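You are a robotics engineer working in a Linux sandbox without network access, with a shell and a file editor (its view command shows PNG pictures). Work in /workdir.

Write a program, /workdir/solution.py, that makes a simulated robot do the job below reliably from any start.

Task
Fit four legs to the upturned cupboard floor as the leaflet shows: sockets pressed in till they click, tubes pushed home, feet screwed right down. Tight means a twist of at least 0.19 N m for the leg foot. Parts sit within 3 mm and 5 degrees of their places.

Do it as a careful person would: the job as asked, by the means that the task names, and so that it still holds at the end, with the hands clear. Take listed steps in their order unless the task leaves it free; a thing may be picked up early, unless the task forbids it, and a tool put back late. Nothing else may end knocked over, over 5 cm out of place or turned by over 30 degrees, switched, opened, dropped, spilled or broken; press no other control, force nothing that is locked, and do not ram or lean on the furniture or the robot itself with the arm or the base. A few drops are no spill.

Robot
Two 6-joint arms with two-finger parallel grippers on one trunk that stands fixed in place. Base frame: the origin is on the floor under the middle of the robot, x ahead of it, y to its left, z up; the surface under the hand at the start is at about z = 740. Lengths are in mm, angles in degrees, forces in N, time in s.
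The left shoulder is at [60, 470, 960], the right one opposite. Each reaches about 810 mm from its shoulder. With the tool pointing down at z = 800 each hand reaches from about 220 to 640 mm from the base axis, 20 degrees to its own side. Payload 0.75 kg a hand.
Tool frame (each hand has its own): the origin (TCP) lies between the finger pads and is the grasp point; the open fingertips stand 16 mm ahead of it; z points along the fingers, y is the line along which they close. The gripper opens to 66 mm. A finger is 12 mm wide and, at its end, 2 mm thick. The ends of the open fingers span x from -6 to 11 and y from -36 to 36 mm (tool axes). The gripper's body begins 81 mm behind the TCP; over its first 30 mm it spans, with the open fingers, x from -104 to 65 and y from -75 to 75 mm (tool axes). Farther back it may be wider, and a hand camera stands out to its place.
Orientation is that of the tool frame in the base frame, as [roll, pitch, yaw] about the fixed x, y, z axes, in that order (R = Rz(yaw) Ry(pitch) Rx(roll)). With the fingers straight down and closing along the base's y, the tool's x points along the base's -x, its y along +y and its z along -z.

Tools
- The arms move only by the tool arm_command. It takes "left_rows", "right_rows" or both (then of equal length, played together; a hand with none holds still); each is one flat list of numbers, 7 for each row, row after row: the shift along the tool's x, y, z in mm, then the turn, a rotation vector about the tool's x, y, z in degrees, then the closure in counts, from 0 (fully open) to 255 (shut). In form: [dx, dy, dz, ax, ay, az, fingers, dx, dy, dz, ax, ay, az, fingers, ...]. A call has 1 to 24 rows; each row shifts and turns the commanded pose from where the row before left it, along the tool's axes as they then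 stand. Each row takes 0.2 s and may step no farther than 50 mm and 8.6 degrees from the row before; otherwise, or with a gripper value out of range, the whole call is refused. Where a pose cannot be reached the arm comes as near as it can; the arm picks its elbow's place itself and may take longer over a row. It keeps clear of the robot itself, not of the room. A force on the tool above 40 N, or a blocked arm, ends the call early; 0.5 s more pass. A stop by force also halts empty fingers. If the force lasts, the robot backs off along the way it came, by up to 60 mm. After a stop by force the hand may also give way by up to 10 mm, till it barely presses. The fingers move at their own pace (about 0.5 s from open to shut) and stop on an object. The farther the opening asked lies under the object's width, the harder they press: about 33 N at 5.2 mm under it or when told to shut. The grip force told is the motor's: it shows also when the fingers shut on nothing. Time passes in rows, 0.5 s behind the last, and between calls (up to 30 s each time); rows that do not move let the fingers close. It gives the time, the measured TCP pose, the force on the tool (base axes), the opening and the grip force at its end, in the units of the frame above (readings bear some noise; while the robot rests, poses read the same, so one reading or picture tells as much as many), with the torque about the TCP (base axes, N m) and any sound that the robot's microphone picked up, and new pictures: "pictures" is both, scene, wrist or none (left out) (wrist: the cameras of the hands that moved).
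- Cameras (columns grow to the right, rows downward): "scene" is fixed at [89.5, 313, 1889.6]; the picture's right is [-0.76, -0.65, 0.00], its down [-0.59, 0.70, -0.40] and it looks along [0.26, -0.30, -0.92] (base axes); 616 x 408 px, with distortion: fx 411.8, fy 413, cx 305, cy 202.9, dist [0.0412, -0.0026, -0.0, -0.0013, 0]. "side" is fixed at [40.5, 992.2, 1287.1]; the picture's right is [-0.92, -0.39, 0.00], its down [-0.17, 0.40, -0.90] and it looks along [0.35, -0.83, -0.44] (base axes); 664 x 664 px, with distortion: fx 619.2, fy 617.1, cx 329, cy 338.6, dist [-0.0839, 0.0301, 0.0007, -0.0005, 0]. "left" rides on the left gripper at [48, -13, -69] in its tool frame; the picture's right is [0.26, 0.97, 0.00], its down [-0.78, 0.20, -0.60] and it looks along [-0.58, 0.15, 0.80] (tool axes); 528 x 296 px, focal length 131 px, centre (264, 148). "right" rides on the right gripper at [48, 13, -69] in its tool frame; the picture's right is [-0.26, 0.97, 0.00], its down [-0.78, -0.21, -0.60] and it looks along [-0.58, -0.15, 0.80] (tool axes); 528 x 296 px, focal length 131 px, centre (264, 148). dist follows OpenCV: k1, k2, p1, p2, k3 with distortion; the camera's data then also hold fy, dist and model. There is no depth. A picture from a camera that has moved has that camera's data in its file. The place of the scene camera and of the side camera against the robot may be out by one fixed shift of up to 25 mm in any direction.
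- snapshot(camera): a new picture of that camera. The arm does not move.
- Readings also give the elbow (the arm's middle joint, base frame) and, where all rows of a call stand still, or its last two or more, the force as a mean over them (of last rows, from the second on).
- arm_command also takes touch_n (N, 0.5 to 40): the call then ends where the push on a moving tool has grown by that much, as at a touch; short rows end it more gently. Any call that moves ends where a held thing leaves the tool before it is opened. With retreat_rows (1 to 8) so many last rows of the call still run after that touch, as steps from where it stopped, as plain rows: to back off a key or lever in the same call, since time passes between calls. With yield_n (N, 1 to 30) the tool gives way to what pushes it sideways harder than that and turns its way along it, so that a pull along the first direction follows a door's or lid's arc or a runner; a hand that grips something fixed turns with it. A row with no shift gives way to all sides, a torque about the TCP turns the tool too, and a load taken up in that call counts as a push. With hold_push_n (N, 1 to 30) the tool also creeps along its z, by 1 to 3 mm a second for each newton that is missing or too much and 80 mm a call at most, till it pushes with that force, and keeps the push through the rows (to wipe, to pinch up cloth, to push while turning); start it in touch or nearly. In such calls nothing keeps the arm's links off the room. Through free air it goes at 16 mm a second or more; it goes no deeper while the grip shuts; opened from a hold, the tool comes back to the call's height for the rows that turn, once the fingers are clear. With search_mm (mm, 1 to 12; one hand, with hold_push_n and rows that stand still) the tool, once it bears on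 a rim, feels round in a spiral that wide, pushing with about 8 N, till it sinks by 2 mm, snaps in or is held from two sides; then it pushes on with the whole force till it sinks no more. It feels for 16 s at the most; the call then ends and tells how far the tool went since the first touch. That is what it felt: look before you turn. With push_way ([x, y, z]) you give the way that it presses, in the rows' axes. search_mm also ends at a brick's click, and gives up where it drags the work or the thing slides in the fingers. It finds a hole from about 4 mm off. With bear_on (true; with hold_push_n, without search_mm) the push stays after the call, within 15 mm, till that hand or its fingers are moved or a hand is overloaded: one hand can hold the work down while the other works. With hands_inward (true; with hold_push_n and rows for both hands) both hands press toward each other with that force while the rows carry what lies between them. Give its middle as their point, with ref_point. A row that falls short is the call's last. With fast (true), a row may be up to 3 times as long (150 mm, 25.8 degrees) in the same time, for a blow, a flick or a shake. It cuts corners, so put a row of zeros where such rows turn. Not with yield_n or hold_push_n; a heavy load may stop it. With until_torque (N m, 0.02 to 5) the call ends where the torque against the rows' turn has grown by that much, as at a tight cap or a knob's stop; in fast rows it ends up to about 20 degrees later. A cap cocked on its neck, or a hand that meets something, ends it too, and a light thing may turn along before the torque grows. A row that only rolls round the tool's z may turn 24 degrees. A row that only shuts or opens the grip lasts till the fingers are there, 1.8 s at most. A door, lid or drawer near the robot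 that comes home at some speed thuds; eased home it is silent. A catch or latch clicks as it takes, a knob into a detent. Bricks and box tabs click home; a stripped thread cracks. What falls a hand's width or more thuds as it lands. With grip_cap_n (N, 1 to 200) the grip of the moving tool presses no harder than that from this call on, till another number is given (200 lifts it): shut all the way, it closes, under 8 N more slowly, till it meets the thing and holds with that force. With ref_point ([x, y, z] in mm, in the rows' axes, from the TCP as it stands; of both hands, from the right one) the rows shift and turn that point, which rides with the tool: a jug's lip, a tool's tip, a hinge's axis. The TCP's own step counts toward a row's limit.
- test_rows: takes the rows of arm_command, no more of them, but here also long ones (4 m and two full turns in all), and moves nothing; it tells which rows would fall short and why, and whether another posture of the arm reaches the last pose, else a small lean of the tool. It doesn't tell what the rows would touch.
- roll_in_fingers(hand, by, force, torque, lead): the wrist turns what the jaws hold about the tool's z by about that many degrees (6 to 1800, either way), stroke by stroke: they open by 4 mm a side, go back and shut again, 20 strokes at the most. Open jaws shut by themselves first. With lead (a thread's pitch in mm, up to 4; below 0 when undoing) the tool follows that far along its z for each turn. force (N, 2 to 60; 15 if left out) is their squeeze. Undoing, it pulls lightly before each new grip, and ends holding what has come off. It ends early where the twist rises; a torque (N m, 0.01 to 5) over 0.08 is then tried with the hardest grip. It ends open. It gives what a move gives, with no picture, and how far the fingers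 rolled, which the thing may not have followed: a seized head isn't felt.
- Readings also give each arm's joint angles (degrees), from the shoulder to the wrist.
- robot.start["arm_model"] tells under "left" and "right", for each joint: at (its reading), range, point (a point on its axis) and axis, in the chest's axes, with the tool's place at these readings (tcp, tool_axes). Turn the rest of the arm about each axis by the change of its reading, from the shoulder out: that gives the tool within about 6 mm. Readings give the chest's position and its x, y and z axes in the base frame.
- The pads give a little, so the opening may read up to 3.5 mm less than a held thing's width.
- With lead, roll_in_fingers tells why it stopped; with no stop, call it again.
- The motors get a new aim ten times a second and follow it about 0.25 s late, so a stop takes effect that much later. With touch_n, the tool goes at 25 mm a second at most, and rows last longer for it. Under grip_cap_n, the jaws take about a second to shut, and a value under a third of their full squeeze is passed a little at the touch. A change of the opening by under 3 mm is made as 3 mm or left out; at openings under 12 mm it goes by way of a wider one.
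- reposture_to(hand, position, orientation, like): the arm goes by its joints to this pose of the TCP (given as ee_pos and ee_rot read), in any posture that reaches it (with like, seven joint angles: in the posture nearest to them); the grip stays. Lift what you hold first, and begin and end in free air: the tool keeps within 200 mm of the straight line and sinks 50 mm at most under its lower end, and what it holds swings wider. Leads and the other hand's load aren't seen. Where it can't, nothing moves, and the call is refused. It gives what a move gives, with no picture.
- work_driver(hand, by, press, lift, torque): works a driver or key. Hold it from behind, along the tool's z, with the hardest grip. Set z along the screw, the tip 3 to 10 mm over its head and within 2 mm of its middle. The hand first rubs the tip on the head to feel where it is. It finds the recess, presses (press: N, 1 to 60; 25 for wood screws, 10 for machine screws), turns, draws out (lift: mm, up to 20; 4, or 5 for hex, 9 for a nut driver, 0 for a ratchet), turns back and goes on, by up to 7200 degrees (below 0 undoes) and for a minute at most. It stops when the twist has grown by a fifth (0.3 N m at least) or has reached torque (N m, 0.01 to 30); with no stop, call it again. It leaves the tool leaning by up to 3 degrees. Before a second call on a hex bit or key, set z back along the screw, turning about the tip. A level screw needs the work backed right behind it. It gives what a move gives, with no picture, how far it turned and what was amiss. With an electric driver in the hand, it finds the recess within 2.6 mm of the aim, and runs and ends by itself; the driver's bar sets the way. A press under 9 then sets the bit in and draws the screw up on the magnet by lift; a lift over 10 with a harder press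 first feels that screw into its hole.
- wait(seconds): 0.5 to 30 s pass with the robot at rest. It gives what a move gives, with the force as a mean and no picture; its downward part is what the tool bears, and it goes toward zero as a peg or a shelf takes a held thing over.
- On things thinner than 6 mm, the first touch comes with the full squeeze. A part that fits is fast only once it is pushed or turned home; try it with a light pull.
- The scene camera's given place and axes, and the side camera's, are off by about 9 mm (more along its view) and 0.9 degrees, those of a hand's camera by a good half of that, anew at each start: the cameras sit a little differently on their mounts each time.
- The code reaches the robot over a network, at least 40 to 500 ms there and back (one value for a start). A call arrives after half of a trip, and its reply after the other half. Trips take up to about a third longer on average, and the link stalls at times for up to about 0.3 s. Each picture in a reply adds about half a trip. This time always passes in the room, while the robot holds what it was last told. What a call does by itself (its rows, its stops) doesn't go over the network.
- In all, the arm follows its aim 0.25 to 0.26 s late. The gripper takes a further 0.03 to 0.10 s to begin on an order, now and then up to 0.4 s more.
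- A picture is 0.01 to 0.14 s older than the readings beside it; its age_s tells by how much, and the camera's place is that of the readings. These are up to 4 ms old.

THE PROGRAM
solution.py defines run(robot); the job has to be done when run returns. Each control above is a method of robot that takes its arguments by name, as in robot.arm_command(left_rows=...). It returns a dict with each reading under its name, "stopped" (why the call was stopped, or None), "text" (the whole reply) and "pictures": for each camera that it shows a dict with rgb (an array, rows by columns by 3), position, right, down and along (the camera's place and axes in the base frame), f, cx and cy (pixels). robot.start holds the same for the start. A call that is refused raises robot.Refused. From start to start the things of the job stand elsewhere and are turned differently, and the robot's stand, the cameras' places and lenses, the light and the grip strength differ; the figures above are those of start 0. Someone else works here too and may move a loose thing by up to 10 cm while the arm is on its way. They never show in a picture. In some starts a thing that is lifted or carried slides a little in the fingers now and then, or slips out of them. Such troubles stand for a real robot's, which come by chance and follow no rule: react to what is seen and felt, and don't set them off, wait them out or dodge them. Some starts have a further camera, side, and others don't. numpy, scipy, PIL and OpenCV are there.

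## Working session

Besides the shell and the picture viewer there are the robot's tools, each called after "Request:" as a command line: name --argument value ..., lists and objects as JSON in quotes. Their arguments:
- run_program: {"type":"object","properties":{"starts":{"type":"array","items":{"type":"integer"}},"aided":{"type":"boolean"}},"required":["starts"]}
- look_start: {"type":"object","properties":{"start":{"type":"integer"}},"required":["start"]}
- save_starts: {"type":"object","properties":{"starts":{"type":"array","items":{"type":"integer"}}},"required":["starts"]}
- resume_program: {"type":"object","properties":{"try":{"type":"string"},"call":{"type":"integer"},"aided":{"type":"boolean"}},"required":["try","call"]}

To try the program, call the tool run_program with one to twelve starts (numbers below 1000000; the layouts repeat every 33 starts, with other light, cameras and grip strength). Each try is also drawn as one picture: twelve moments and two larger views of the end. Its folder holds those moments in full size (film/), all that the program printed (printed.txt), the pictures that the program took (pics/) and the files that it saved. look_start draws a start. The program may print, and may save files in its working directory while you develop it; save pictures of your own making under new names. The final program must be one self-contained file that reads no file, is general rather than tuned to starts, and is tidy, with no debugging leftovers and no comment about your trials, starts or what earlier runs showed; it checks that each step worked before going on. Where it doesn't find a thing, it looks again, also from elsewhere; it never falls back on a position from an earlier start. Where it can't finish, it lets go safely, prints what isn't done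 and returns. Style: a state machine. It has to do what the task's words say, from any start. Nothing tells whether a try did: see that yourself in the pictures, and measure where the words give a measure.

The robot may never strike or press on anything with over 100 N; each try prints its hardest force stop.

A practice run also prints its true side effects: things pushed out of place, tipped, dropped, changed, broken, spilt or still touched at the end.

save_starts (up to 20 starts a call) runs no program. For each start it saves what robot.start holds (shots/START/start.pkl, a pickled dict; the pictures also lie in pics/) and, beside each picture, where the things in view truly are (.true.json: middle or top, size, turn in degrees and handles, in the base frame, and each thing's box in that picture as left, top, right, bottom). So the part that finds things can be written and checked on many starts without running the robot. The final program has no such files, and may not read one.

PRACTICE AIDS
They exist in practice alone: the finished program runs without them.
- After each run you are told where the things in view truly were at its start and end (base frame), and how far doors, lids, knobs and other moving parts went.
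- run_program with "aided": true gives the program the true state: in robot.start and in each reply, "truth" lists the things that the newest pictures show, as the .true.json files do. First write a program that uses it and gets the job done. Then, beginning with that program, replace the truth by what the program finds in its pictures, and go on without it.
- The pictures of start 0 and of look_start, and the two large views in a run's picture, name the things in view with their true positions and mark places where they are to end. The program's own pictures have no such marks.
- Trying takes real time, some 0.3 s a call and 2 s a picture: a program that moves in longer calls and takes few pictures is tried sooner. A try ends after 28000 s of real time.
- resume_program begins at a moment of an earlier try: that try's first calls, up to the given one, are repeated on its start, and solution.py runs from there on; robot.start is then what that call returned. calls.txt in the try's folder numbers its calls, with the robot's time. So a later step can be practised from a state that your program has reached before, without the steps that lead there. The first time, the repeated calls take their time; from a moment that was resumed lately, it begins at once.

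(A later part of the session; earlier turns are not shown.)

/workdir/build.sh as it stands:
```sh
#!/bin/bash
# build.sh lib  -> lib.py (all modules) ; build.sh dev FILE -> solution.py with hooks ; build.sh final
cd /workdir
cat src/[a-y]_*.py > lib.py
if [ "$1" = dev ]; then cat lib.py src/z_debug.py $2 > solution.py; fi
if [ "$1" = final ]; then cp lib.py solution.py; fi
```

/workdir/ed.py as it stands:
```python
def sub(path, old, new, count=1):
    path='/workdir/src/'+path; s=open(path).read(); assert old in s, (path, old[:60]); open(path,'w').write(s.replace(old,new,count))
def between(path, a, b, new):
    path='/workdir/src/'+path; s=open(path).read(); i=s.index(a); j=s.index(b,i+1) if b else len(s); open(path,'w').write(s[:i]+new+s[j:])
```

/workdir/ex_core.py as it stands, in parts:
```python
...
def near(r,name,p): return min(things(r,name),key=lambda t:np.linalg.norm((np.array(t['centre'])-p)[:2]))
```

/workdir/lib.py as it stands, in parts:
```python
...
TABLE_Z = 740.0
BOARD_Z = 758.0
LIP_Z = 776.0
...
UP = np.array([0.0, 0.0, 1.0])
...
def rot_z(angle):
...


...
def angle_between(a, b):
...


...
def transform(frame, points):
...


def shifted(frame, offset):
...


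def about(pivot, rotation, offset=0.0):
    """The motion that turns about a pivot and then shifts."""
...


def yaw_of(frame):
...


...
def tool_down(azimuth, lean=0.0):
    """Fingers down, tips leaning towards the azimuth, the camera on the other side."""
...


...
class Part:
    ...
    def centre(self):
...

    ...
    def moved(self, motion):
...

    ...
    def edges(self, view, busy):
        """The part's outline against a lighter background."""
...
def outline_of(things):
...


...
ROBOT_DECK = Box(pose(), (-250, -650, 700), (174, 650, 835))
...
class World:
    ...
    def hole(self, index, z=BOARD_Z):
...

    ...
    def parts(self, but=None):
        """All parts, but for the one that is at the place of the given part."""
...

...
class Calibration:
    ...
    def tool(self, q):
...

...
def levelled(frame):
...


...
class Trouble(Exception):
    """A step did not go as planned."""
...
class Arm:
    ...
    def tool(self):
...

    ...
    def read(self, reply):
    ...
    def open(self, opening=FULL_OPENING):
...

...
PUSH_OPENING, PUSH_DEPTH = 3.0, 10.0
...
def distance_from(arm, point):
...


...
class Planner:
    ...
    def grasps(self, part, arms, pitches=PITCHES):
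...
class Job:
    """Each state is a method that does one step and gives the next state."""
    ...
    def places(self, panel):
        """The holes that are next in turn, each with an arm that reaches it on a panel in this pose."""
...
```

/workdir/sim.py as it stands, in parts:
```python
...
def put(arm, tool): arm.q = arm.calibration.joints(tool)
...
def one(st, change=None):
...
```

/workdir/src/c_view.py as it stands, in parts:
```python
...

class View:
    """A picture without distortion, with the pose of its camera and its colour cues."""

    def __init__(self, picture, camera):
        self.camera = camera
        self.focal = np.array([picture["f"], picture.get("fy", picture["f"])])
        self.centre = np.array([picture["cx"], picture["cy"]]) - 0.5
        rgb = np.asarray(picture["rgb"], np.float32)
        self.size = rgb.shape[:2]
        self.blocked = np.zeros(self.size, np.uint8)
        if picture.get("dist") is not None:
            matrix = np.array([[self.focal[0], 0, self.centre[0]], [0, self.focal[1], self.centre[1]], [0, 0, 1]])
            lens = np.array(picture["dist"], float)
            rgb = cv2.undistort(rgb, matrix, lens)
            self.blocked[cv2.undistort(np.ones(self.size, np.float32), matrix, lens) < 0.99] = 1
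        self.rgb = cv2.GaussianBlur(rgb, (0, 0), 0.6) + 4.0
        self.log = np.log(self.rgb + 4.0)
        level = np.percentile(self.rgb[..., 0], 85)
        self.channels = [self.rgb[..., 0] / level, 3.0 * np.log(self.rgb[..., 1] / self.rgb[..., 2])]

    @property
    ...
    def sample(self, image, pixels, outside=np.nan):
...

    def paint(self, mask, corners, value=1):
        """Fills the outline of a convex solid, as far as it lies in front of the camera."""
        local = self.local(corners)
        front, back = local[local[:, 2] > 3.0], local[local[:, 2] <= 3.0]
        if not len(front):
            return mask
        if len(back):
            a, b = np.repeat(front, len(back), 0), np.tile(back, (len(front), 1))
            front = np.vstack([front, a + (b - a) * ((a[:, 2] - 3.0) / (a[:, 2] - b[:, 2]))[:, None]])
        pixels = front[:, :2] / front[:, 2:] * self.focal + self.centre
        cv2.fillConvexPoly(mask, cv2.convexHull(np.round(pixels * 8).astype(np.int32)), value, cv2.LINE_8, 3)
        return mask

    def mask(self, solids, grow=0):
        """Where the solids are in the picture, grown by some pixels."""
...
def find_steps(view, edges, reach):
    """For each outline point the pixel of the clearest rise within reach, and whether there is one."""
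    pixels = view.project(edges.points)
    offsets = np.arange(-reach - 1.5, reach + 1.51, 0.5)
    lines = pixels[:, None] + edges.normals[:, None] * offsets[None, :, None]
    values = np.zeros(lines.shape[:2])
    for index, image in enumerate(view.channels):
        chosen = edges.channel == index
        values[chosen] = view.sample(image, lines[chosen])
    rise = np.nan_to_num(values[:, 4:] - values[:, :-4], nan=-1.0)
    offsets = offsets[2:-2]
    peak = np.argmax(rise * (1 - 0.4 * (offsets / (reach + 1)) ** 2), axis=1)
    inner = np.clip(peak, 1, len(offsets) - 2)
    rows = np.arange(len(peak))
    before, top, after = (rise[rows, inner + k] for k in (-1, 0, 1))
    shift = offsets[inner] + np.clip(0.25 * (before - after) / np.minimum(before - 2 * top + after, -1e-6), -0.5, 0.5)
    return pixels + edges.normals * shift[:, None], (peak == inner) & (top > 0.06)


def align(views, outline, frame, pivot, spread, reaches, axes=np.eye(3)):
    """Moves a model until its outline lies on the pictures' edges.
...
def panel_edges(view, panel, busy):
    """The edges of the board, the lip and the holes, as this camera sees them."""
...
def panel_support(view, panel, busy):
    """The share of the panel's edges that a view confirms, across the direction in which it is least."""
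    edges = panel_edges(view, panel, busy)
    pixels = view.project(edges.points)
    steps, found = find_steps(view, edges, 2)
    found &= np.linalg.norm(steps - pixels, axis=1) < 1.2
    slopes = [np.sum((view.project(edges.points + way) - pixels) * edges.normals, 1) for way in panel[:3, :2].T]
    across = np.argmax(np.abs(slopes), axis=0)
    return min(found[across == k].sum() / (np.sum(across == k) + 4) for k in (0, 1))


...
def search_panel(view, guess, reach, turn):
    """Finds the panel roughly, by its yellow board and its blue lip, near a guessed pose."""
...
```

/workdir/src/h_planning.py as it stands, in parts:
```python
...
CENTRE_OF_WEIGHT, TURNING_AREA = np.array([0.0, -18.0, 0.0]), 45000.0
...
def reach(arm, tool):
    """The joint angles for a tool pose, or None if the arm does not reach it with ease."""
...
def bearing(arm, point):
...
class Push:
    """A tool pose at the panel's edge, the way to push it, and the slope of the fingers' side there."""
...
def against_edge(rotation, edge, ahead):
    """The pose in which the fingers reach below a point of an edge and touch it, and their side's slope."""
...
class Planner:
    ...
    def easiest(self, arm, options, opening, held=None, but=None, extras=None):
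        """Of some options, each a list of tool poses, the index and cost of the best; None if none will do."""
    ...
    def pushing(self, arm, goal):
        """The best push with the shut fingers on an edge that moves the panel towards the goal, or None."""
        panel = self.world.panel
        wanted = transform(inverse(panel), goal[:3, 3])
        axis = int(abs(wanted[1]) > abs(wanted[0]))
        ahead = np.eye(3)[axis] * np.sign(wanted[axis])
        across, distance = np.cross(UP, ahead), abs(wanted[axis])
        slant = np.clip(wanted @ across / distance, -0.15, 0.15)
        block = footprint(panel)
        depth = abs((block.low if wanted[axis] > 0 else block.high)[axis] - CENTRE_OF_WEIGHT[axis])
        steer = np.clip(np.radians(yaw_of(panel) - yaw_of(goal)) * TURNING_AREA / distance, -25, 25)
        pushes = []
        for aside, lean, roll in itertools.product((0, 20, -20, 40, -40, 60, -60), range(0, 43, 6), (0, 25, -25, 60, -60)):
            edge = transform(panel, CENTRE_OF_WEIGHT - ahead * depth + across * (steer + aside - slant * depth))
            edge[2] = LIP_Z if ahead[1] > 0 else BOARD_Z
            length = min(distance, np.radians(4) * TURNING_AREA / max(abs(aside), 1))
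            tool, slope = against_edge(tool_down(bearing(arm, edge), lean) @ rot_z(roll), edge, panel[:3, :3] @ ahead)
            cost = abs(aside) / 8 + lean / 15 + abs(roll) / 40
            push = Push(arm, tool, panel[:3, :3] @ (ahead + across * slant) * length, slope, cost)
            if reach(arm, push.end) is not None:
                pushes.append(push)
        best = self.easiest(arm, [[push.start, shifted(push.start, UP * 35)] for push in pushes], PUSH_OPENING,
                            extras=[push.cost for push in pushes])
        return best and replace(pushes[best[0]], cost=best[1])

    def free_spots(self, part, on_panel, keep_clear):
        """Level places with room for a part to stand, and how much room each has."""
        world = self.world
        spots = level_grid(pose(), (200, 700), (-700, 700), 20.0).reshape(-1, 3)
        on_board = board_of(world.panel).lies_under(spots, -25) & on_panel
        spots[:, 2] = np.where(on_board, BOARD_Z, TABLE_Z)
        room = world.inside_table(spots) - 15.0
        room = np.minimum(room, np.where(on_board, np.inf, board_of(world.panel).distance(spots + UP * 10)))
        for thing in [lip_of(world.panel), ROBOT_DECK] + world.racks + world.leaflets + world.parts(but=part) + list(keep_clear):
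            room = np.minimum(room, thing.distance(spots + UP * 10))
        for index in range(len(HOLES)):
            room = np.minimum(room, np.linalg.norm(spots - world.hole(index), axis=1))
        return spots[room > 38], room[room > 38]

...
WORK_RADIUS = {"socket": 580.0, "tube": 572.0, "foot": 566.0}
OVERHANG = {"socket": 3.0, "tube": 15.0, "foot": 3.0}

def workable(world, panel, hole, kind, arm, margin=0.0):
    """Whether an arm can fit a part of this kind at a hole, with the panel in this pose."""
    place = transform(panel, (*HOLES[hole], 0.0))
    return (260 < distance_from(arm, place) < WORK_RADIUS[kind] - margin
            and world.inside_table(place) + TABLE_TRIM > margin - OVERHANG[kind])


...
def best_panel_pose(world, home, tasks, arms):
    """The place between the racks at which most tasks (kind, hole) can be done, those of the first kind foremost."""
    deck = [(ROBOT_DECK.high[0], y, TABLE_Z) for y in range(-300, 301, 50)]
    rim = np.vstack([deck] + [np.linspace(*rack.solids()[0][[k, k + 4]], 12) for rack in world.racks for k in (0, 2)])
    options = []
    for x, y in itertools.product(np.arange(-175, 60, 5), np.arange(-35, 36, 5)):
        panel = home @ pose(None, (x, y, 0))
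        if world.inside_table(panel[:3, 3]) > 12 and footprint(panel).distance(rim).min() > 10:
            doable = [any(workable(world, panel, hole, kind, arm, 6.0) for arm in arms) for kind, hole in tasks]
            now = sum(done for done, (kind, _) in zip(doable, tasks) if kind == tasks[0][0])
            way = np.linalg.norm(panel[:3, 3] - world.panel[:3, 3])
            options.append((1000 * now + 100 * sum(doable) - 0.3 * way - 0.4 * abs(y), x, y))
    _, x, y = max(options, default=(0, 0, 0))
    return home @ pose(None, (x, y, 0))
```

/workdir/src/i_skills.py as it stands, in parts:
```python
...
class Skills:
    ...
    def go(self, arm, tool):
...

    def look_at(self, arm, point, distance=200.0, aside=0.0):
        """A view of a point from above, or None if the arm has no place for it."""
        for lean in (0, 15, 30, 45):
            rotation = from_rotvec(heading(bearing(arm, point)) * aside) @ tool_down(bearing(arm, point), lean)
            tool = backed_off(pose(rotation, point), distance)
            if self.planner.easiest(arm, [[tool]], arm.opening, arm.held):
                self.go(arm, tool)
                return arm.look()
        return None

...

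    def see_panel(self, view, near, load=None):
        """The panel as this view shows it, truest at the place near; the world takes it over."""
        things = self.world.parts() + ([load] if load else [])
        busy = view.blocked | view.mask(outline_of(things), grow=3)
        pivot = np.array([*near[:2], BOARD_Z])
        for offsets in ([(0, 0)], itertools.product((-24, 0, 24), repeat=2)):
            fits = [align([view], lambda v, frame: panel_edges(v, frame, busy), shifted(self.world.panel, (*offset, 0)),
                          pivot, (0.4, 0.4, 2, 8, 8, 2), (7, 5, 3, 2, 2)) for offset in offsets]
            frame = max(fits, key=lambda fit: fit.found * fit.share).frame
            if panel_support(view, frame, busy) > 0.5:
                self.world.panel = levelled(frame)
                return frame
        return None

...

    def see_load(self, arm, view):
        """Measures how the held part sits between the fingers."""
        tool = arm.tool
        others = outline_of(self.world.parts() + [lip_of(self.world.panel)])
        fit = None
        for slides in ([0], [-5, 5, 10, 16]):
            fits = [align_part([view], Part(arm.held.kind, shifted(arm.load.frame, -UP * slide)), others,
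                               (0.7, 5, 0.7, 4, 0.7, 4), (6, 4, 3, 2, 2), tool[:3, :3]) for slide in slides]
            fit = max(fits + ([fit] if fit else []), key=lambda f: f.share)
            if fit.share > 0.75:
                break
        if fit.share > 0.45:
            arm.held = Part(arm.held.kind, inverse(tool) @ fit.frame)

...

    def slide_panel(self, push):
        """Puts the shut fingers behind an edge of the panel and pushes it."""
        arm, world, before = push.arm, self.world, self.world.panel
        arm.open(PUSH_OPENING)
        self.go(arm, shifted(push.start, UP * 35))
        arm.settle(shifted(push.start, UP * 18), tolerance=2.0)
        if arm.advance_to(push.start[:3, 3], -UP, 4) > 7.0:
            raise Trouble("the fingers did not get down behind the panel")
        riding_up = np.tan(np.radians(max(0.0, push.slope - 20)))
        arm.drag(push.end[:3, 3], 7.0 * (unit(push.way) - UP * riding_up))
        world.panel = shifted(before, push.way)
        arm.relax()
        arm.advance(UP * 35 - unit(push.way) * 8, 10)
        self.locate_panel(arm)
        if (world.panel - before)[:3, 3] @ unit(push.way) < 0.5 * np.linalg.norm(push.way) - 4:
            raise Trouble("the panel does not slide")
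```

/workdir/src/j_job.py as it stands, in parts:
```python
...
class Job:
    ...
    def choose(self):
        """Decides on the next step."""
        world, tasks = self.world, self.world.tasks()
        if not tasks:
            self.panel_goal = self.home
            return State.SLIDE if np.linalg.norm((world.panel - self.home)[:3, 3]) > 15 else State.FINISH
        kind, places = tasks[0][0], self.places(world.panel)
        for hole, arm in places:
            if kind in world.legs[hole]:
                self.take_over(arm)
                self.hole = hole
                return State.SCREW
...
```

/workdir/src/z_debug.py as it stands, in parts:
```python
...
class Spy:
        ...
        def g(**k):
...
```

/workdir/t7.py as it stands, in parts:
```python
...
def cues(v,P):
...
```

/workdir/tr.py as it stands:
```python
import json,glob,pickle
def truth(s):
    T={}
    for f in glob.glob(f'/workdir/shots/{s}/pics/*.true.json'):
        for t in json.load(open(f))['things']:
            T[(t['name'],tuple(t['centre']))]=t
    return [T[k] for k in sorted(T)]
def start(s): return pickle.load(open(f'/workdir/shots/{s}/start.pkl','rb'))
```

View /workdir/v/a.png

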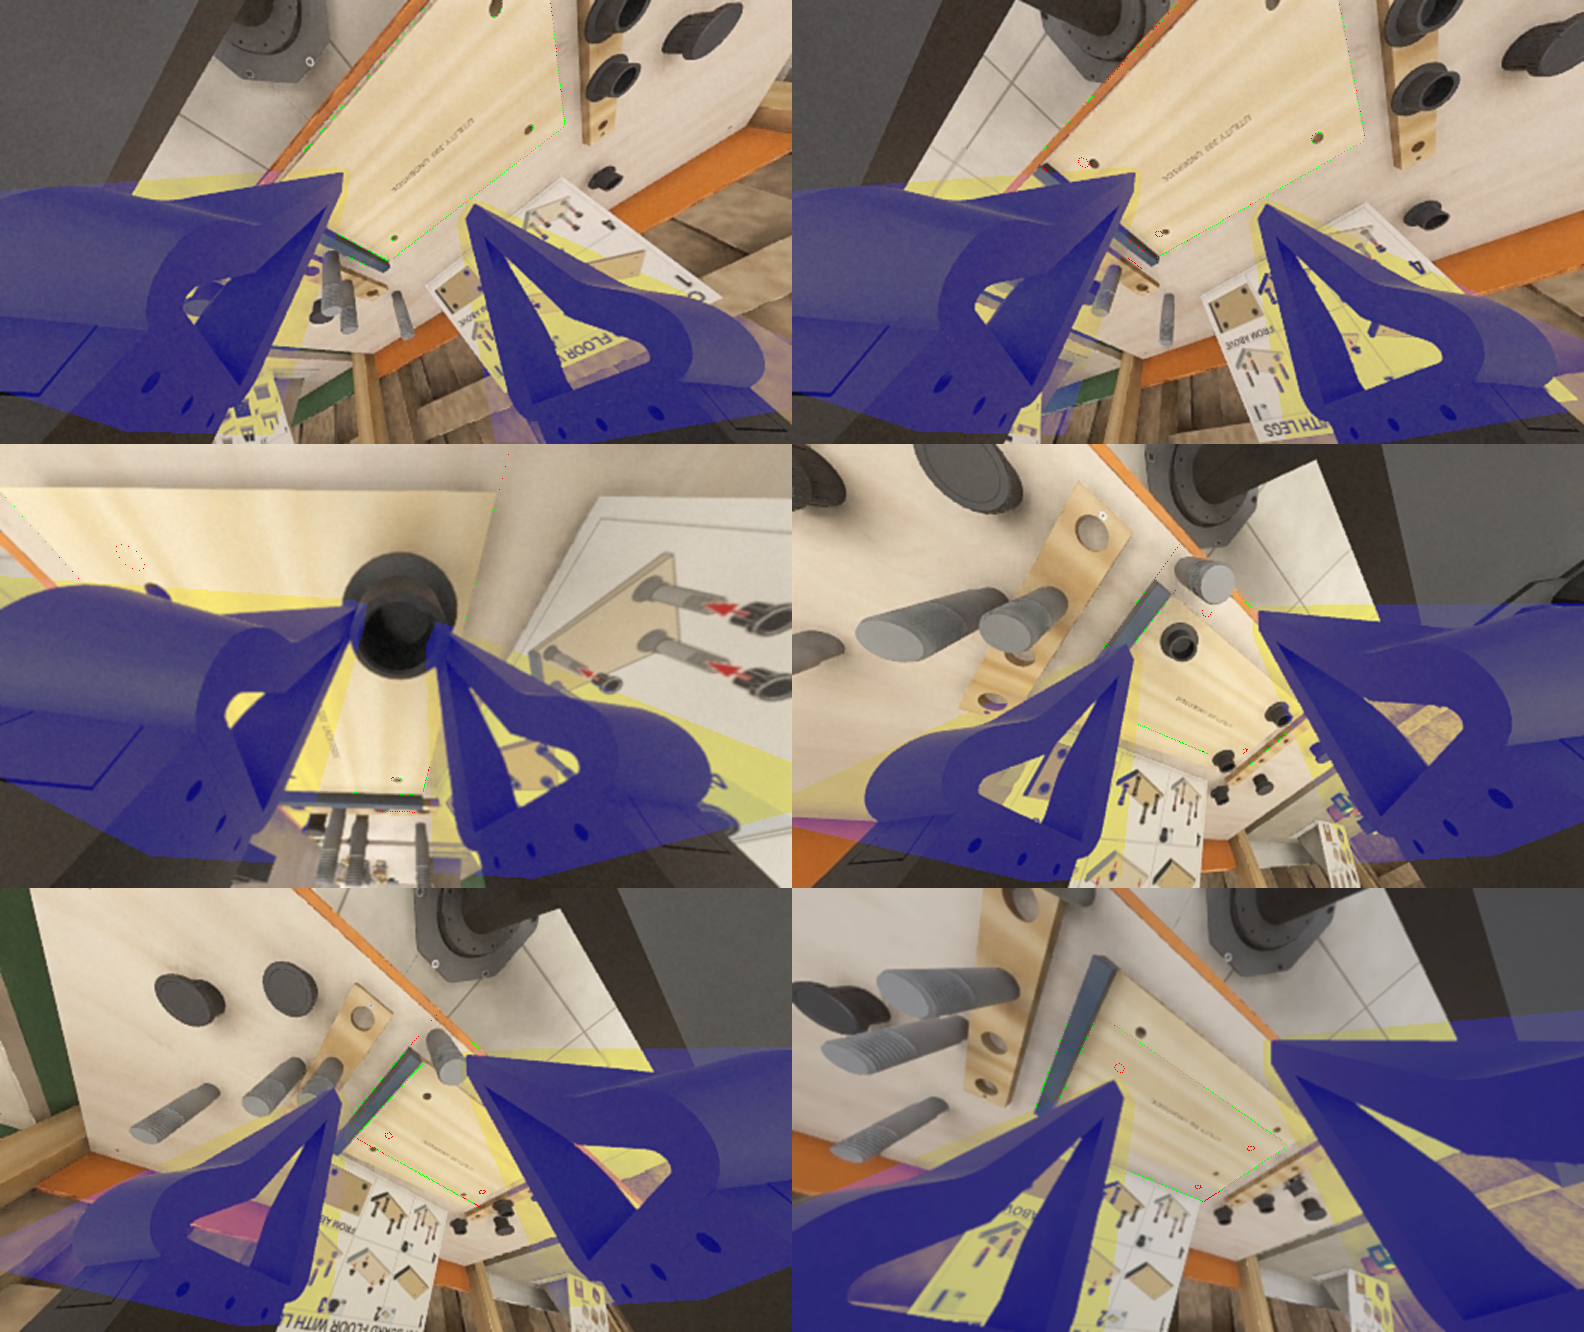

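```bash
cd /workdir && ls shots | head -50 | tr '\n' ' '; python3 - <<'E'
import cv2,glob,numpy as np
fs=sorted(glob.glob('/workdir/shots/*/pics/000_left.png'),key=lambda f:int(f.split('/')[3]))
ims=[cv2.resize(cv2.imread(f),None,fx=.6,fy=.6,interpolation=cv2.INTER_AREA) for f in fs[:35]]
while len(ims)%5: ims.append(ims[0]*0)
cv2.imwrite('/workdir/v/a.png',np.vstack([np.hstack(ims[i:i+5]) for i in range(0,len(ims),5)]))
E
```

```text
0 1 10 11 12 13 14 15 16 17 18 19 2 20 21 22 23 24 25 26 27 28 29 3 30 31 32 4 5 6 7 8 9 
```

View /workdir/v/a.png

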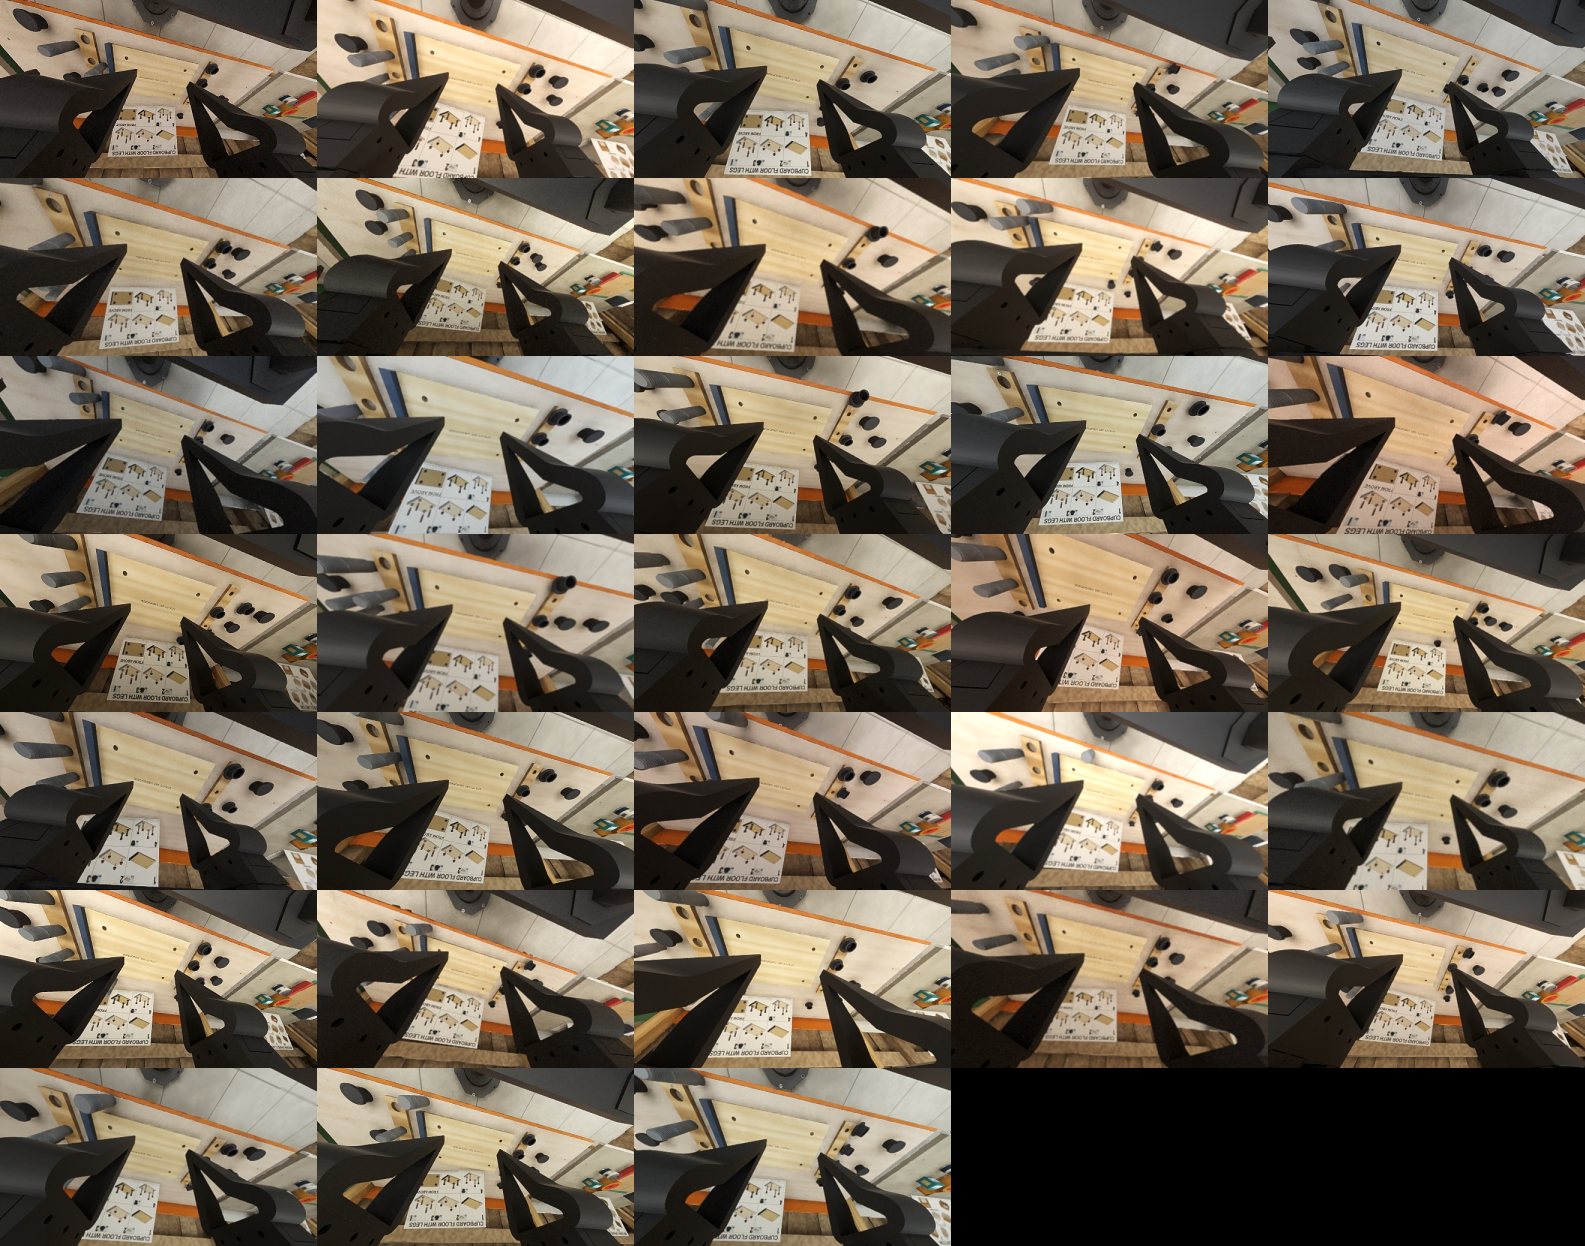

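```bash
cd /workdir && python3 - <<'E'
import cv2,glob,numpy as np
np.set_printoptions(precision=2,suppress=True)
fs=sorted(glob.glob('/workdir/shots/*/pics/000_left.png'),key=lambda f:int(f.split('/')[3]))
for f in fs[::2]:
    im=cv2.GaussianBlur(cv2.imread(f)[...,::-1].astype(np.float32),(0,0),.6)+4
    rg=np.log(im[...,0]/im[...,1]); gb=np.log(im[...,1]/im[...,2])
    br=im[...,0]>np.percentile(im[...,0],85)*.7
    base=np.median(rg[br]); top=np.zeros_like(br); top[:150]=1
    o=br&top&(rg>base+.3); o2=o&(rg>np.percentile(rg[o],60))
    pl=br&(rg<base+.1)&top
    hi=gb>np.percentile(gb[pl],85); lo=(gb<np.percentile(gb[pl],60))&(gb>np.percentile(gb[pl],30))
    print(f.split('/')[3],'base %.2f'%base,'orange',np.array([np.median(rg[o2]),np.median(gb[o2])]),'board',np.array([np.median(rg[pl&hi]),np.median(gb[pl&hi])]),'table',np.array([np.median(rg[pl&lo]),np.median(gb[pl&lo])]), 'k %.2f'%((np.median(gb[o2])-np.median(gb[pl&lo]))/(np.median(rg[o2])-base)))
E
```

```text
0 base 0.12 orange [0.61 0.86] board [0.15 0.28] table [0.11 0.14] k 1.47
2 base 0.07 orange [0.56 0.78] board [0.1  0.28] table [0.07 0.12] k 1.36
4 base 0.05 orange [0.46 0.69] board [0.08 0.2 ] table [0.04 0.07] k 1.51
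6 base 0.07 orange [0.45 0.75] board [0.1  0.27] table [0.07 0.14] k 1.62
8 base 0.09 orange [0.48 0.78] board [0.12 0.28] table [0.09 0.13] k 1.66
10 base 0.04 orange [0.5  0.57] board [0.08 0.21] table [0.04 0.06] k 1.10
12 base 0.08 orange [0.5  0.73] board [0.12 0.29] table [0.07 0.13] k 1.42
14 base 0.17 orange [0.61 0.74] board [0.21 0.3 ] table [0.17 0.15] k 1.35
16 base 0.07 orange [0.5  0.81] board [0.11 0.26] table [0.07 0.1 ] k 1.66
18 base 0.17 orange [0.71 0.79] board [0.19 0.34] table [0.18 0.19] k 1.12
20 base 0.08 orange [0.64 0.75] board [0.11 0.27] table [0.08 0.12] k 1.13
22 base 0.12 orange [0.6  0.79] board [0.16 0.28] table [0.12 0.11] k 1.42
24 base 0.08 orange [0.54 0.8 ] board [0.12 0.29] table [0.08 0.13] k 1.45
26 base 0.08 orange [0.55 0.79] board [0.12 0.27] table [0.08 0.13] k 1.40
28 base 0.14 orange [0.65 0.71] board [0.16 0.33] table [0.14 0.18] k 1.03
30 base 0.05 orange [0.55 0.8 ] board [0.09 0.26] table [0.03 0.09] k 1.42
32 base 0.04 orange [0.47 0.76] board [0.08 0.24] table [0.04 0.09] k 1.58
```

```bash
cd /workdir && python3 - <<'E'
from ed import *
sub('c_view.py','''        level = np.percentile(self.rgb[..., 0], 85)
        self.channels = [self.rgb[..., 0] / level, 3.0 * np.log(self.rgb[..., 1] / self.rgb[..., 2])]
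''','''        red = self.rgb[..., 0] / np.percentile(self.rgb[..., 0], 85)
        self.channels = [red, 3.0 * yellowness(self.rgb, red > 0.7)]
''')
sub('c_view.py','''class View:
''','''def yellowness(rgb, bright):
    """A measure that is higher on the board than on the table, the floor or the table's orange rim."""
    warm, yellow = np.log(rgb[..., 0] / rgb[..., 1]), np.log(rgb[..., 1] / rgb[..., 2])
    orange = np.maximum(warm - np.median(warm[bright]) - 0.05, 0)
    background = np.percentile(yellow[bright & (orange == 0)], 85) - 0.16
    weight = np.minimum(orange / 0.25, 1) ** 2
    return (1 - weight) * (yellow - 1.5 * orange) + weight * background


class View:
''')
sub('c_view.py','''    steps, found = find_steps(view, edges, 2)
    found &= np.linalg.norm(steps - pixels, axis=1) < 1.2
''','''    inner, outer = (view.cues(edges, pixels + side * 2.5 * edges.normals) for side in (1, -1))
    found = inner - outer > 0.14
''')
sub('c_view.py','''    values = np.zeros(lines.shape[:2])
    for index, image in enumerate(view.channels):
        chosen = edges.channel == index
        values[chosen] = view.sample(image, lines[chosen])
''','''    values = view.cues(edges, lines)
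''')
sub('c_view.py','''    def paint(self, mask''','''    def cues(self, edges, pixels):
        """For each outline point, the values of its own channel at the pixels given for it."""
        values = np.zeros(pixels.shape[:-1])
        for index, image in enumerate(self.channels):
            values[edges.channel == index] = self.sample(image, pixels[edges.channel == index])
        return values

    def paint(self, mask''')
between('i_skills.py','    def see_panel(','    def see_load(','''    def see_panel(self, view, near, load=None, guesses=()):
        """The panel as this view shows it, truest at the place near; the world takes it over."""
        busy = view.blocked | view.mask(outline_of(self.world.parts() + ([load] if load else [])), grow=3)
        pivot = np.array([*near[:2], BOARD_Z])
        around = [shifted(self.world.panel, (x, y, 0)) for x in (-24, 0, 24) for y in (-24, 0, 24)]
        for starts, needed in (([self.world.panel, *guesses], 0.7), ([*around, *guesses], 0.55)):
            frames = [align([view], lambda v, frame: panel_edges(v, frame, busy), start, pivot,
                            (0.4, 0.4, 2, 8, 8, 2), (7, 5, 3, 2, 2)).frame for start in starts]
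            supports = [panel_support(view, frame, busy) * (abs(frame[2, 3] - BOARD_Z) < 8) for frame in frames]
            if max(supports) > needed:
                self.world.panel = levelled(frames[np.argmax(supports)])
                return frames[np.argmax(supports)]
        return None

    def locate_panel(self, arm):
        """Looks for the panel from above, also where it has been moved."""
        believed = self.world.panel
        for aside, towards_arm in ((0, 0), (15, 80), (-15, 160)):
            point = transform(believed, (-30, towards_arm * arm.sign, 0))
            view = self.look_at(arm, point, 230.0, aside)
            if view and self.see_panel(view, point, arm.held and arm.load, [search_panel(view, believed, 180, 18)]) is not None:
                return
        raise Trouble("the panel is not in sight")

''')
E
python3 - <<'E'
import re
s=open('/workdir/sim.py').read()
i=s.index('    def slide_panel'); j=s.index('    def look_at')
s=s[:i]+'''    def slide_panel(s, p):
        a = p.arm; a.open(PUSH_OPENING); s.go(a, shifted(p.start, UP * 35)); put(a, shifted(p.end, UP * 35))
        s.world.panel = shifted(s.world.panel, p.way); s.log.append('slide%s%s(l%d s%d y%d)' % (a.side[0].upper(), (s.world.panel - s.home)[:2, 3].round().astype(int).tolist(), angle_between(p.tool[:3, 2], -UP), p.slope, (p.end - s.world.panel)[1, 3]))
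'''+s[j:]
open('/workdir/sim.py','w').write(s)
E
./build.sh lib; OMP_NUM_THREADS=1 python3 sim.py | sed -E 's/ [LR][stf][^ ]*//g'
```

```text
 0 [460  70] n12 4s slideL[-90, 0](l36 s52 y-16) FAIL [Trouble('no posture for sliding the panel')]
 1 [460  70] n12 5s slideL[-90, 0](l36 s52 y-16) FAIL [Trouble('no posture for sliding the panel')]
 2 [460  70] n12 6s slideL[-90, 0](l36 s52 y-16) FAIL [Trouble('no posture for sliding the panel')]
 3 [460  70] n12 6s slideL[-90, 0](l36 s52 y-16) FAIL [Trouble('no posture for sliding the panel')]
 4 [460  70] n12 6s slideL[-90, 0](l36 s52 y-16) FAIL [Trouble('no posture for sliding the panel')]
 5 [510  70] n12 5s slideL[-79, -12](l36 s53 y44) slideL[-82, -35](l0 s22 y210) slideL[-100, -35](l30 s42 y-11) slideR[0, -20](l0 s17 y-30) slideR[0, 0](l0 s19 y-230) OK
 6 [460  70] n12 6s slideL[-90, 0](l36 s52 y-16) FAIL [Trouble('no posture for sliding the panel')]
 7 [460  70] n12 5s slideL[-90, 0](l36 s52 y-16) FAIL [Trouble('no posture for sliding the panel')]
 8 [460 -30] n12 8s slideR[-55, 0](l36 s52 y-19) slideR[0, 0](l0 s16 y-10) OK
 9 [510  20] n12 1s  FAIL [Trouble('no posture for sliding the panel')]
10 [460 170] n12 9s slideL[-100, 15](l24 s42 y-34) slideL[-100, 0](l0 s19 y208) slideL[-145, 0](l0 s22 y-17) FAIL [Trouble('no posture for sliding the panel')]
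11 [460  20] n12 4s slideL[-45, 0](l36 s47 y9) slideR[0, 0](l0 s17 y-25) OK
12 [460  20] n12 4s slideL[-45, 0](l36 s47 y9) slideR[0, 0](l0 s17 y-25) OK
13 [460  70] n12 5s slideL[-90, 0](l36 s52 y-16) FAIL [Trouble('no posture for sliding the panel')]
14 [460  70] n12 5s slideL[-90, 0](l36 s52 y-16) FAIL [Trouble('no posture for sliding the panel')]
15 [410 170] n12 5s slideL[-90, 5](l6 s27 y-23) FAIL [Trouble('no posture for sliding the panel')]
16 [460  20] n12 6s slideL[-45, 0](l36 s47 y9) slideR[0, 0](l0 s17 y-25) OK
17 [460  70] n12 6s slideL[-90, 0](l36 s52 y-16) FAIL [Trouble('no posture for sliding the panel')]
18 [410  20] n12 5s OK
19 [460 120] n12 5s slideL[-100, -15](l24 s42 y4) slideL[-100, -35](l0 s22 y210) FAIL [Trouble('no posture for sliding the panel')]
20 [410  70] n12 4s slideL[-40, 0](l24 s42 y-16) FAIL [Trouble('no posture for sliding the panel')]
21 [460  70] n12 5s slideL[-90, 0](l36 s52 y-16) FAIL [Trouble('no posture for sliding the panel')]
22 [460  70] n12 5s slideL[-90, 0](l36 s52 y-16) FAIL [Trouble('no posture for sliding the panel')]
23 [460  70] n12 6s slideL[-90, 0](l36 s52 y-16) FAIL [Trouble('no posture for sliding the panel')]
24 [460 -30] n12 7s slideR[-55, 0](l36 s52 y-19) slideR[0, 0](l0 s16 y-10) OK
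25 [410  20] n12 4s OK
26 [510 170] n12 8s slideL[-79, 12](l30 s48 y6) slideL[-165, 25](l12 s32 y-35) FAIL [Trouble('no posture for sliding the panel')]
27 [460  70] n12 5s slideL[-90, 0](l36 s52 y-16) FAIL [Trouble('no posture for sliding the panel')]
28 [410  20] n12 4s OK
29 [460 -30] n12 6s slideR[-55, 0](l36 s52 y-19) slideR[0, 0](l0 s16 y-10) OK
30 [510  70] n12 7s slideL[-79, -12](l36 s53 y44) slideL[-82, -35](l0 s22 y210) slideL[-100, -35](l30 s42 y-11) slideR[0, -20](l0 s17 y-30) slideR[0, 0](l0 s19 y-230) OK
31 [460  20] n12 5s slideR[-45, 0](l36 s47 y-45) slideR[0, 0](l0 s17 y-25) OK
32 [460  70] n12 6s slideL[-90, 0](l36 s52 y-16) FAIL [Trouble('no posture for sliding the panel')]
```

```bash
cd /workdir && python3 - <<'E'
from ed import *
between('h_planning.py','        steer = np.clip','    def free_spots(','''        steer = np.clip(np.radians(yaw_of(panel) - yaw_of(goal)) * TURNING_AREA / distance, -60, 60)
        way, outward = panel[:3, :3] @ (ahead + across * slant), -panel[:3, :3] @ ahead
        for miss in range(0, 141, 20):
            pushes = []
            for aside, lean, roll in itertools.product({miss, -miss}, range(0, 43, 6), (0, 25, -25, 60, -60, 100, -100, 150, -150)):
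                edge = transform(panel, CENTRE_OF_WEIGHT - ahead * depth + across * (steer + aside - slant * depth))
                edge[2] = LIP_Z if ahead[1] > 0 else BOARD_Z
                for azimuth in (bearing(arm, edge), np.degrees(np.arctan2(outward[1], outward[0]))):
                    tool, slope = against_edge(tool_down(azimuth, lean) @ rot_z(roll), edge, -outward)
                    length = min(distance, np.radians(4) * TURNING_AREA / max(miss, 1))
                    push = Push(arm, tool, way * length, slope, miss / 8 + lean / 15)
                    if reach(arm, push.end) is not None:
                        pushes.append(push)
            best = self.easiest(arm, [[push.start, shifted(push.start, UP * 35)] for push in pushes], PUSH_OPENING,
                                extras=[push.cost for push in pushes])
            if best:
                return replace(pushes[best[0]], cost=best[1])
        return None

''')
sub('j_job.py','self.home)[:3, 3]) > 15','self.home)[:3, 3]) > 28')
E
python3 - <<'E'
s=open('/workdir/sim.py').read()
s=s.replace("s.world.panel = shifted(s.world.panel, p.way);","c = transform(s.world.panel, CENTRE_OF_WEIGHT); tip = transform(p.tool, UP * 15); s.world.panel = about(c, rot_z(np.degrees(np.cross(tip - c, p.way)[2] / TURNING_AREA)), p.way) @ s.world.panel;").replace("(l%d s%d y%d)'","(l%d s%d y%d r%d)'").replace("(p.end - s.world.panel)[1, 3]))","(p.end - s.world.panel)[1, 3], yaw_of(s.world.panel)))")
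open('/workdir/sim.py','w').write(s)
E
./build.sh lib; OMP_NUM_THREADS=1 python3 sim.py 0 5 8 9 10 11 15 19 20 26 30 31 | sed -E 's/ [LR][stf][^ ]*//g'
```

```text
 0 [460  70] n12 6s slideL[-90, 0](l30 s42 y-10 r0) slideL[0, 0](l6 s22 y-13 r0) OK
 5 [510  70] n12 7s slideL[-101, -15](l36 s52 y28 r2) slideL[-100, -35](l0 s22 y212 r1) slideL[-115, -33](l42 s56 y-70 r0) slideR[0, -15](l0 s19 y-41 r0) OK
 8 [460 -30] n12 9s slideR[-55, 0](l30 s42 y-25 r0) slideR[0, 0](l0 s16 y-13 r0) OK
 9 [510  20] n12 7s slideL[-40, 0](l42 s59 y64 r3) slideR[-94, 0](l36 s53 y-75 r0) slideR[0, 0](l0 s17 y-23 r0) OK
10 [460 170] n12 14s slideL[-100, 15](l24 s42 y-34 r0) slideL[-100, 0](l0 s16 y209 r0) slideL[-145, 0](l0 s22 y-17 r0) FAIL [Trouble('no posture for sliding the panel')]
11 [460  20] n12 6s slideL[-45, 0](l36 s47 y9 r1) slideL[1, 0](l0 s17 y11 r0) OK
15 [410 170] n12 7s slideL[-90, 5](l6 s23 y-18 r0) FAIL [Trouble('no posture for sliding the panel')]
19 [460 120] n12 6s slideL[-100, -15](l24 s42 y4 r0) slideL[-100, -35](l0 s22 y210 r0) slideL[0, -20](l12 s28 y-29 r-1) OK
20 [410  70] n12 6s slideL[-40, 0](l24 s42 y-16 r0) slideL[0, 0](l6 s22 y-22 r0) OK
26 [510 170] n12 23s slideL[-165, 25](l36 s52 y-35 r0) slideL[-100, 16](l30 s51 y6 r0) FAIL [Trouble('no foot can be reached')]
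30 [510  70] n12 10s slideL[-101, -15](l36 s52 y28 r2) slideL[-100, -35](l0 s22 y212 r1) slideL[-115, -33](l42 s56 y-70 r0) slideR[0, -15](l0 s19 y-41 r0) OK
31 [460  20] n12 7s slideR[-45, 0](l36 s47 y-45 r-1) slideR[0, 0](l0 s22 y-38 r0) OK
```

```bash
cd /workdir && python3 - <<'E'
from ed import *
sub('h_planning.py','deck = [(ROBOT_DECK.high[0], y, TABLE_Z)','deck = [(ROBOT_DECK.high[0] + 28, y, TABLE_Z)')
E
./build.sh lib; OMP_NUM_THREADS=1 python3 sim.py 10 15 26 19
```

```text
10 [460 170] n12 11s Ls2 Ls0 slideL[-100, 15](l24 s42 y-34 r0) Ls1 Ls(30)> Ls3 Rt1 Lt(30)> Lt2 slideL[-100, 0](l0 s16 y209 r0) Rt(15)> Lt0 slideR[-104, 25](l0 s22 y-232 r0) Rt(38)> Lt3 Lf2 Rf1 FAIL [Trouble('no posture for sliding the panel')]
15 [410 170] n12 10s Ls2 Ls0 slideL[-65, 10](l12 s32 y-35 r0) Ls1 Ls3 Rt1 Rt(-15)> Lt3 slideL[-55, 8](l30 s51 y11 r0) slideL[-55, 0](l0 s19 y208 r0) Rt(15)> Lt2 Rt(30)> Lt0 Lf2 Lf0 slideR[-59, 25](l12 s12 y-232 r0) Rf1 Rf(45)> Lf(38)> Lf3 slideL[0, 16](l24 s45 y-2 r0) OK
26 [510 170] n12 20s Ls2 Ls0 Ls(-30)> Ls1 Rt> slideL[-165, 25](l36 s52 y-35 r0) Ls(30)> Ls3 Rt(-45)> Lt3 slideL[-100, 16](l30 s51 y6 r0) Lt(45)> Lt2 Rt(15)> Lt1 Rt(30)> Lt0 Lf2 Lf0 Rf> FAIL [Trouble('no foot can be reached')]
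19 [460 120] n12 6s slideL[-100, -15](l24 s42 y4 r0) Ls2 Ls0 Ls1 Ls(30)> Rs3 slideL[-100, -35](l0 s22 y210 r0) Rt1 Rt3 Rt(15)> Lt2 Rt(38)> Lt0 Rf1 Lf2 Rf3 Lf0 slideL[0, -20](l12 s28 y-29 r-1) OK
```

```bash
cd /workdir && python3 - <<'E'
from ed import *
sub('h_planning.py','OVERHANG = {"socket": 3.0, "tube": 15.0, "foot": 3.0}','OVERHANG = {"socket": 8.0, "tube": 18.0, "foot": 8.0}')
sub('h_planning.py','return (260 < distance_from','return (220 < distance_from')
sub('h_planning.py','-0.15, 0.15)','-0.25, 0.25)')
E
./build.sh lib; OMP_NUM_THREADS=1 python3 sim.py 10 15 26 19 5 9
```

```text
10 [460 170] n12 10s slideL[-100, 25](l24 s42 y-47 r0) Ls2 Ls0 Ls1 Ls(30)> Ls3 Rt1 Lt(30)> Lt3 Lt(38)> Lt2 Rt(38)> Lt0 Lf2 Lf0 Rf1 slideL[-115, 25](l0 s22 y-40 r0) Rf(38)> Lf(38)> Lf3 slideL[0, 0](l30 s51 y7 r1) OK
15 [410 170] n12 9s slideL[-65, 16](l12 s32 y-48 r0) Ls2 Ls0 Ls1 Ls3 Rt1 Rt(-15)> Lt3 Rt(15)> Lt0 Rt(30)> Lt2 slideL[-65, 25](l6 s27 y-233 r0) Lf2 Lf0 Rf1 Rf(38)> Lf(38)> Lf3 slideL[0, 9](l30 s51 y10 r0) OK
26 [510 170] n12 22s Ls2 Ls0 Ls(-30)> Ls1 Rt> slideL[-165, 25](l36 s52 y-36 r0) Ls(30)> Ls3 Rt(-45)> Lt3 slideL[-105, 11](l30 s51 y20 r0) Rt1 Rt(15)> Lt0 Rt(30)> Lt2 Lf2 Lf0 Rf> FAIL [Trouble('no foot can be reached')]
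19 [460 120] n12 5s slideL[-105, -26](l24 s42 y17 r0) Ls2 Ls0 Ls1 Ls(30)> Rs3 Rt1 Rt3 Rt> Lt2 Rt(38)> Lt0 Rf1 Lf2 Rf3 Lf0 slideL[1, -1](l24 s40 y-25 r-4) OK
 5 [510  70] n12 6s slideL[-106, -26](l36 s53 y37 r1) Ls2 Ls0 Ls(15)> Rs3 Ls(45)> Rs1 Rt3 Rt1 Rt(15)> Lt2 Rt(30)> Lt0 Lf2 Rf1 Lf0 slideL[-120, -23](l36 s46 y-59 r1) Rf3 slideR[0, 0](l0 s16 y-34 r0) OK
 9 [510  20] n12 7s slideL[-40, 0](l42 s59 y64 r3) slideR[-94, 0](l36 s53 y-75 r0) Ls0 Ls2 Ls(30)> Rs3 Ls(30)> Rs1 Rt1 Rt3 Rt(15)> Lt2 Rt(38)> Lt0 Lf0 Lf2 Rf3 Rf1 slideR[0, 0](l0 s17 y-23 r0) OK
```

```bash
cd /workdir && cat > t10.py <<'E'
import sim
from sim import *
st=int(sys.argv[1])
_c=Job.choose
J=[]
def ch(s): J[:]=[s]; return _c(s)
Job.choose=ch
print(one(st)); job=J[0]; W=job.world
print(W.panel[:2,3],yaw_of(W.panel),[(h,a.side) for h,a in job.places(W.panel)], job.target and job.target.centre)
for p in W.loose:
    print(p.kind,p.centre.round(),[(a.side[0],int(distance_from(a,p.centre)),[g.pitch for g in job.planner.grasps(p,[a])]) for a in job.arms])
print([W.hole(k).round() for k in range(4)])
E
OMP_NUM_THREADS=1 python3 t10.py 26
```

```text
26 [510 170] n12 19s Ls2 Ls0 Ls(-30)> Ls1 Rt> slideL[-165, 25](l36 s52 y-36 r0) Ls(30)> Ls3 Rt(-45)> Lt3 slideL[-105, 11](l30 s51 y20 r0) Rt1 Rt(15)> Lt0 Rt(30)> Lt2 Lf2 Lf0 Rf> FAIL [Trouble('no foot can be reached')]
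[404.92 180.94] 0.5975468682684861 [(1, 'left')] [ 560.  -380.   760.5]
foot [ 408. -215.  760.] [('l', 768, []), ('r', 431, [0, 15, -15, 30, -30, 38, 45, -45, 50, 55])]
foot [ 560. -380.  760.] [('l', 986, []), ('r', 508, [0, 15, -15, 30, -30, 38, 45, -45, 50, 55])]
[array([318., 325., 758.]), array([321.,  35., 758.]), array([488., 327., 758.]), array([491.,  37., 758.])]
```

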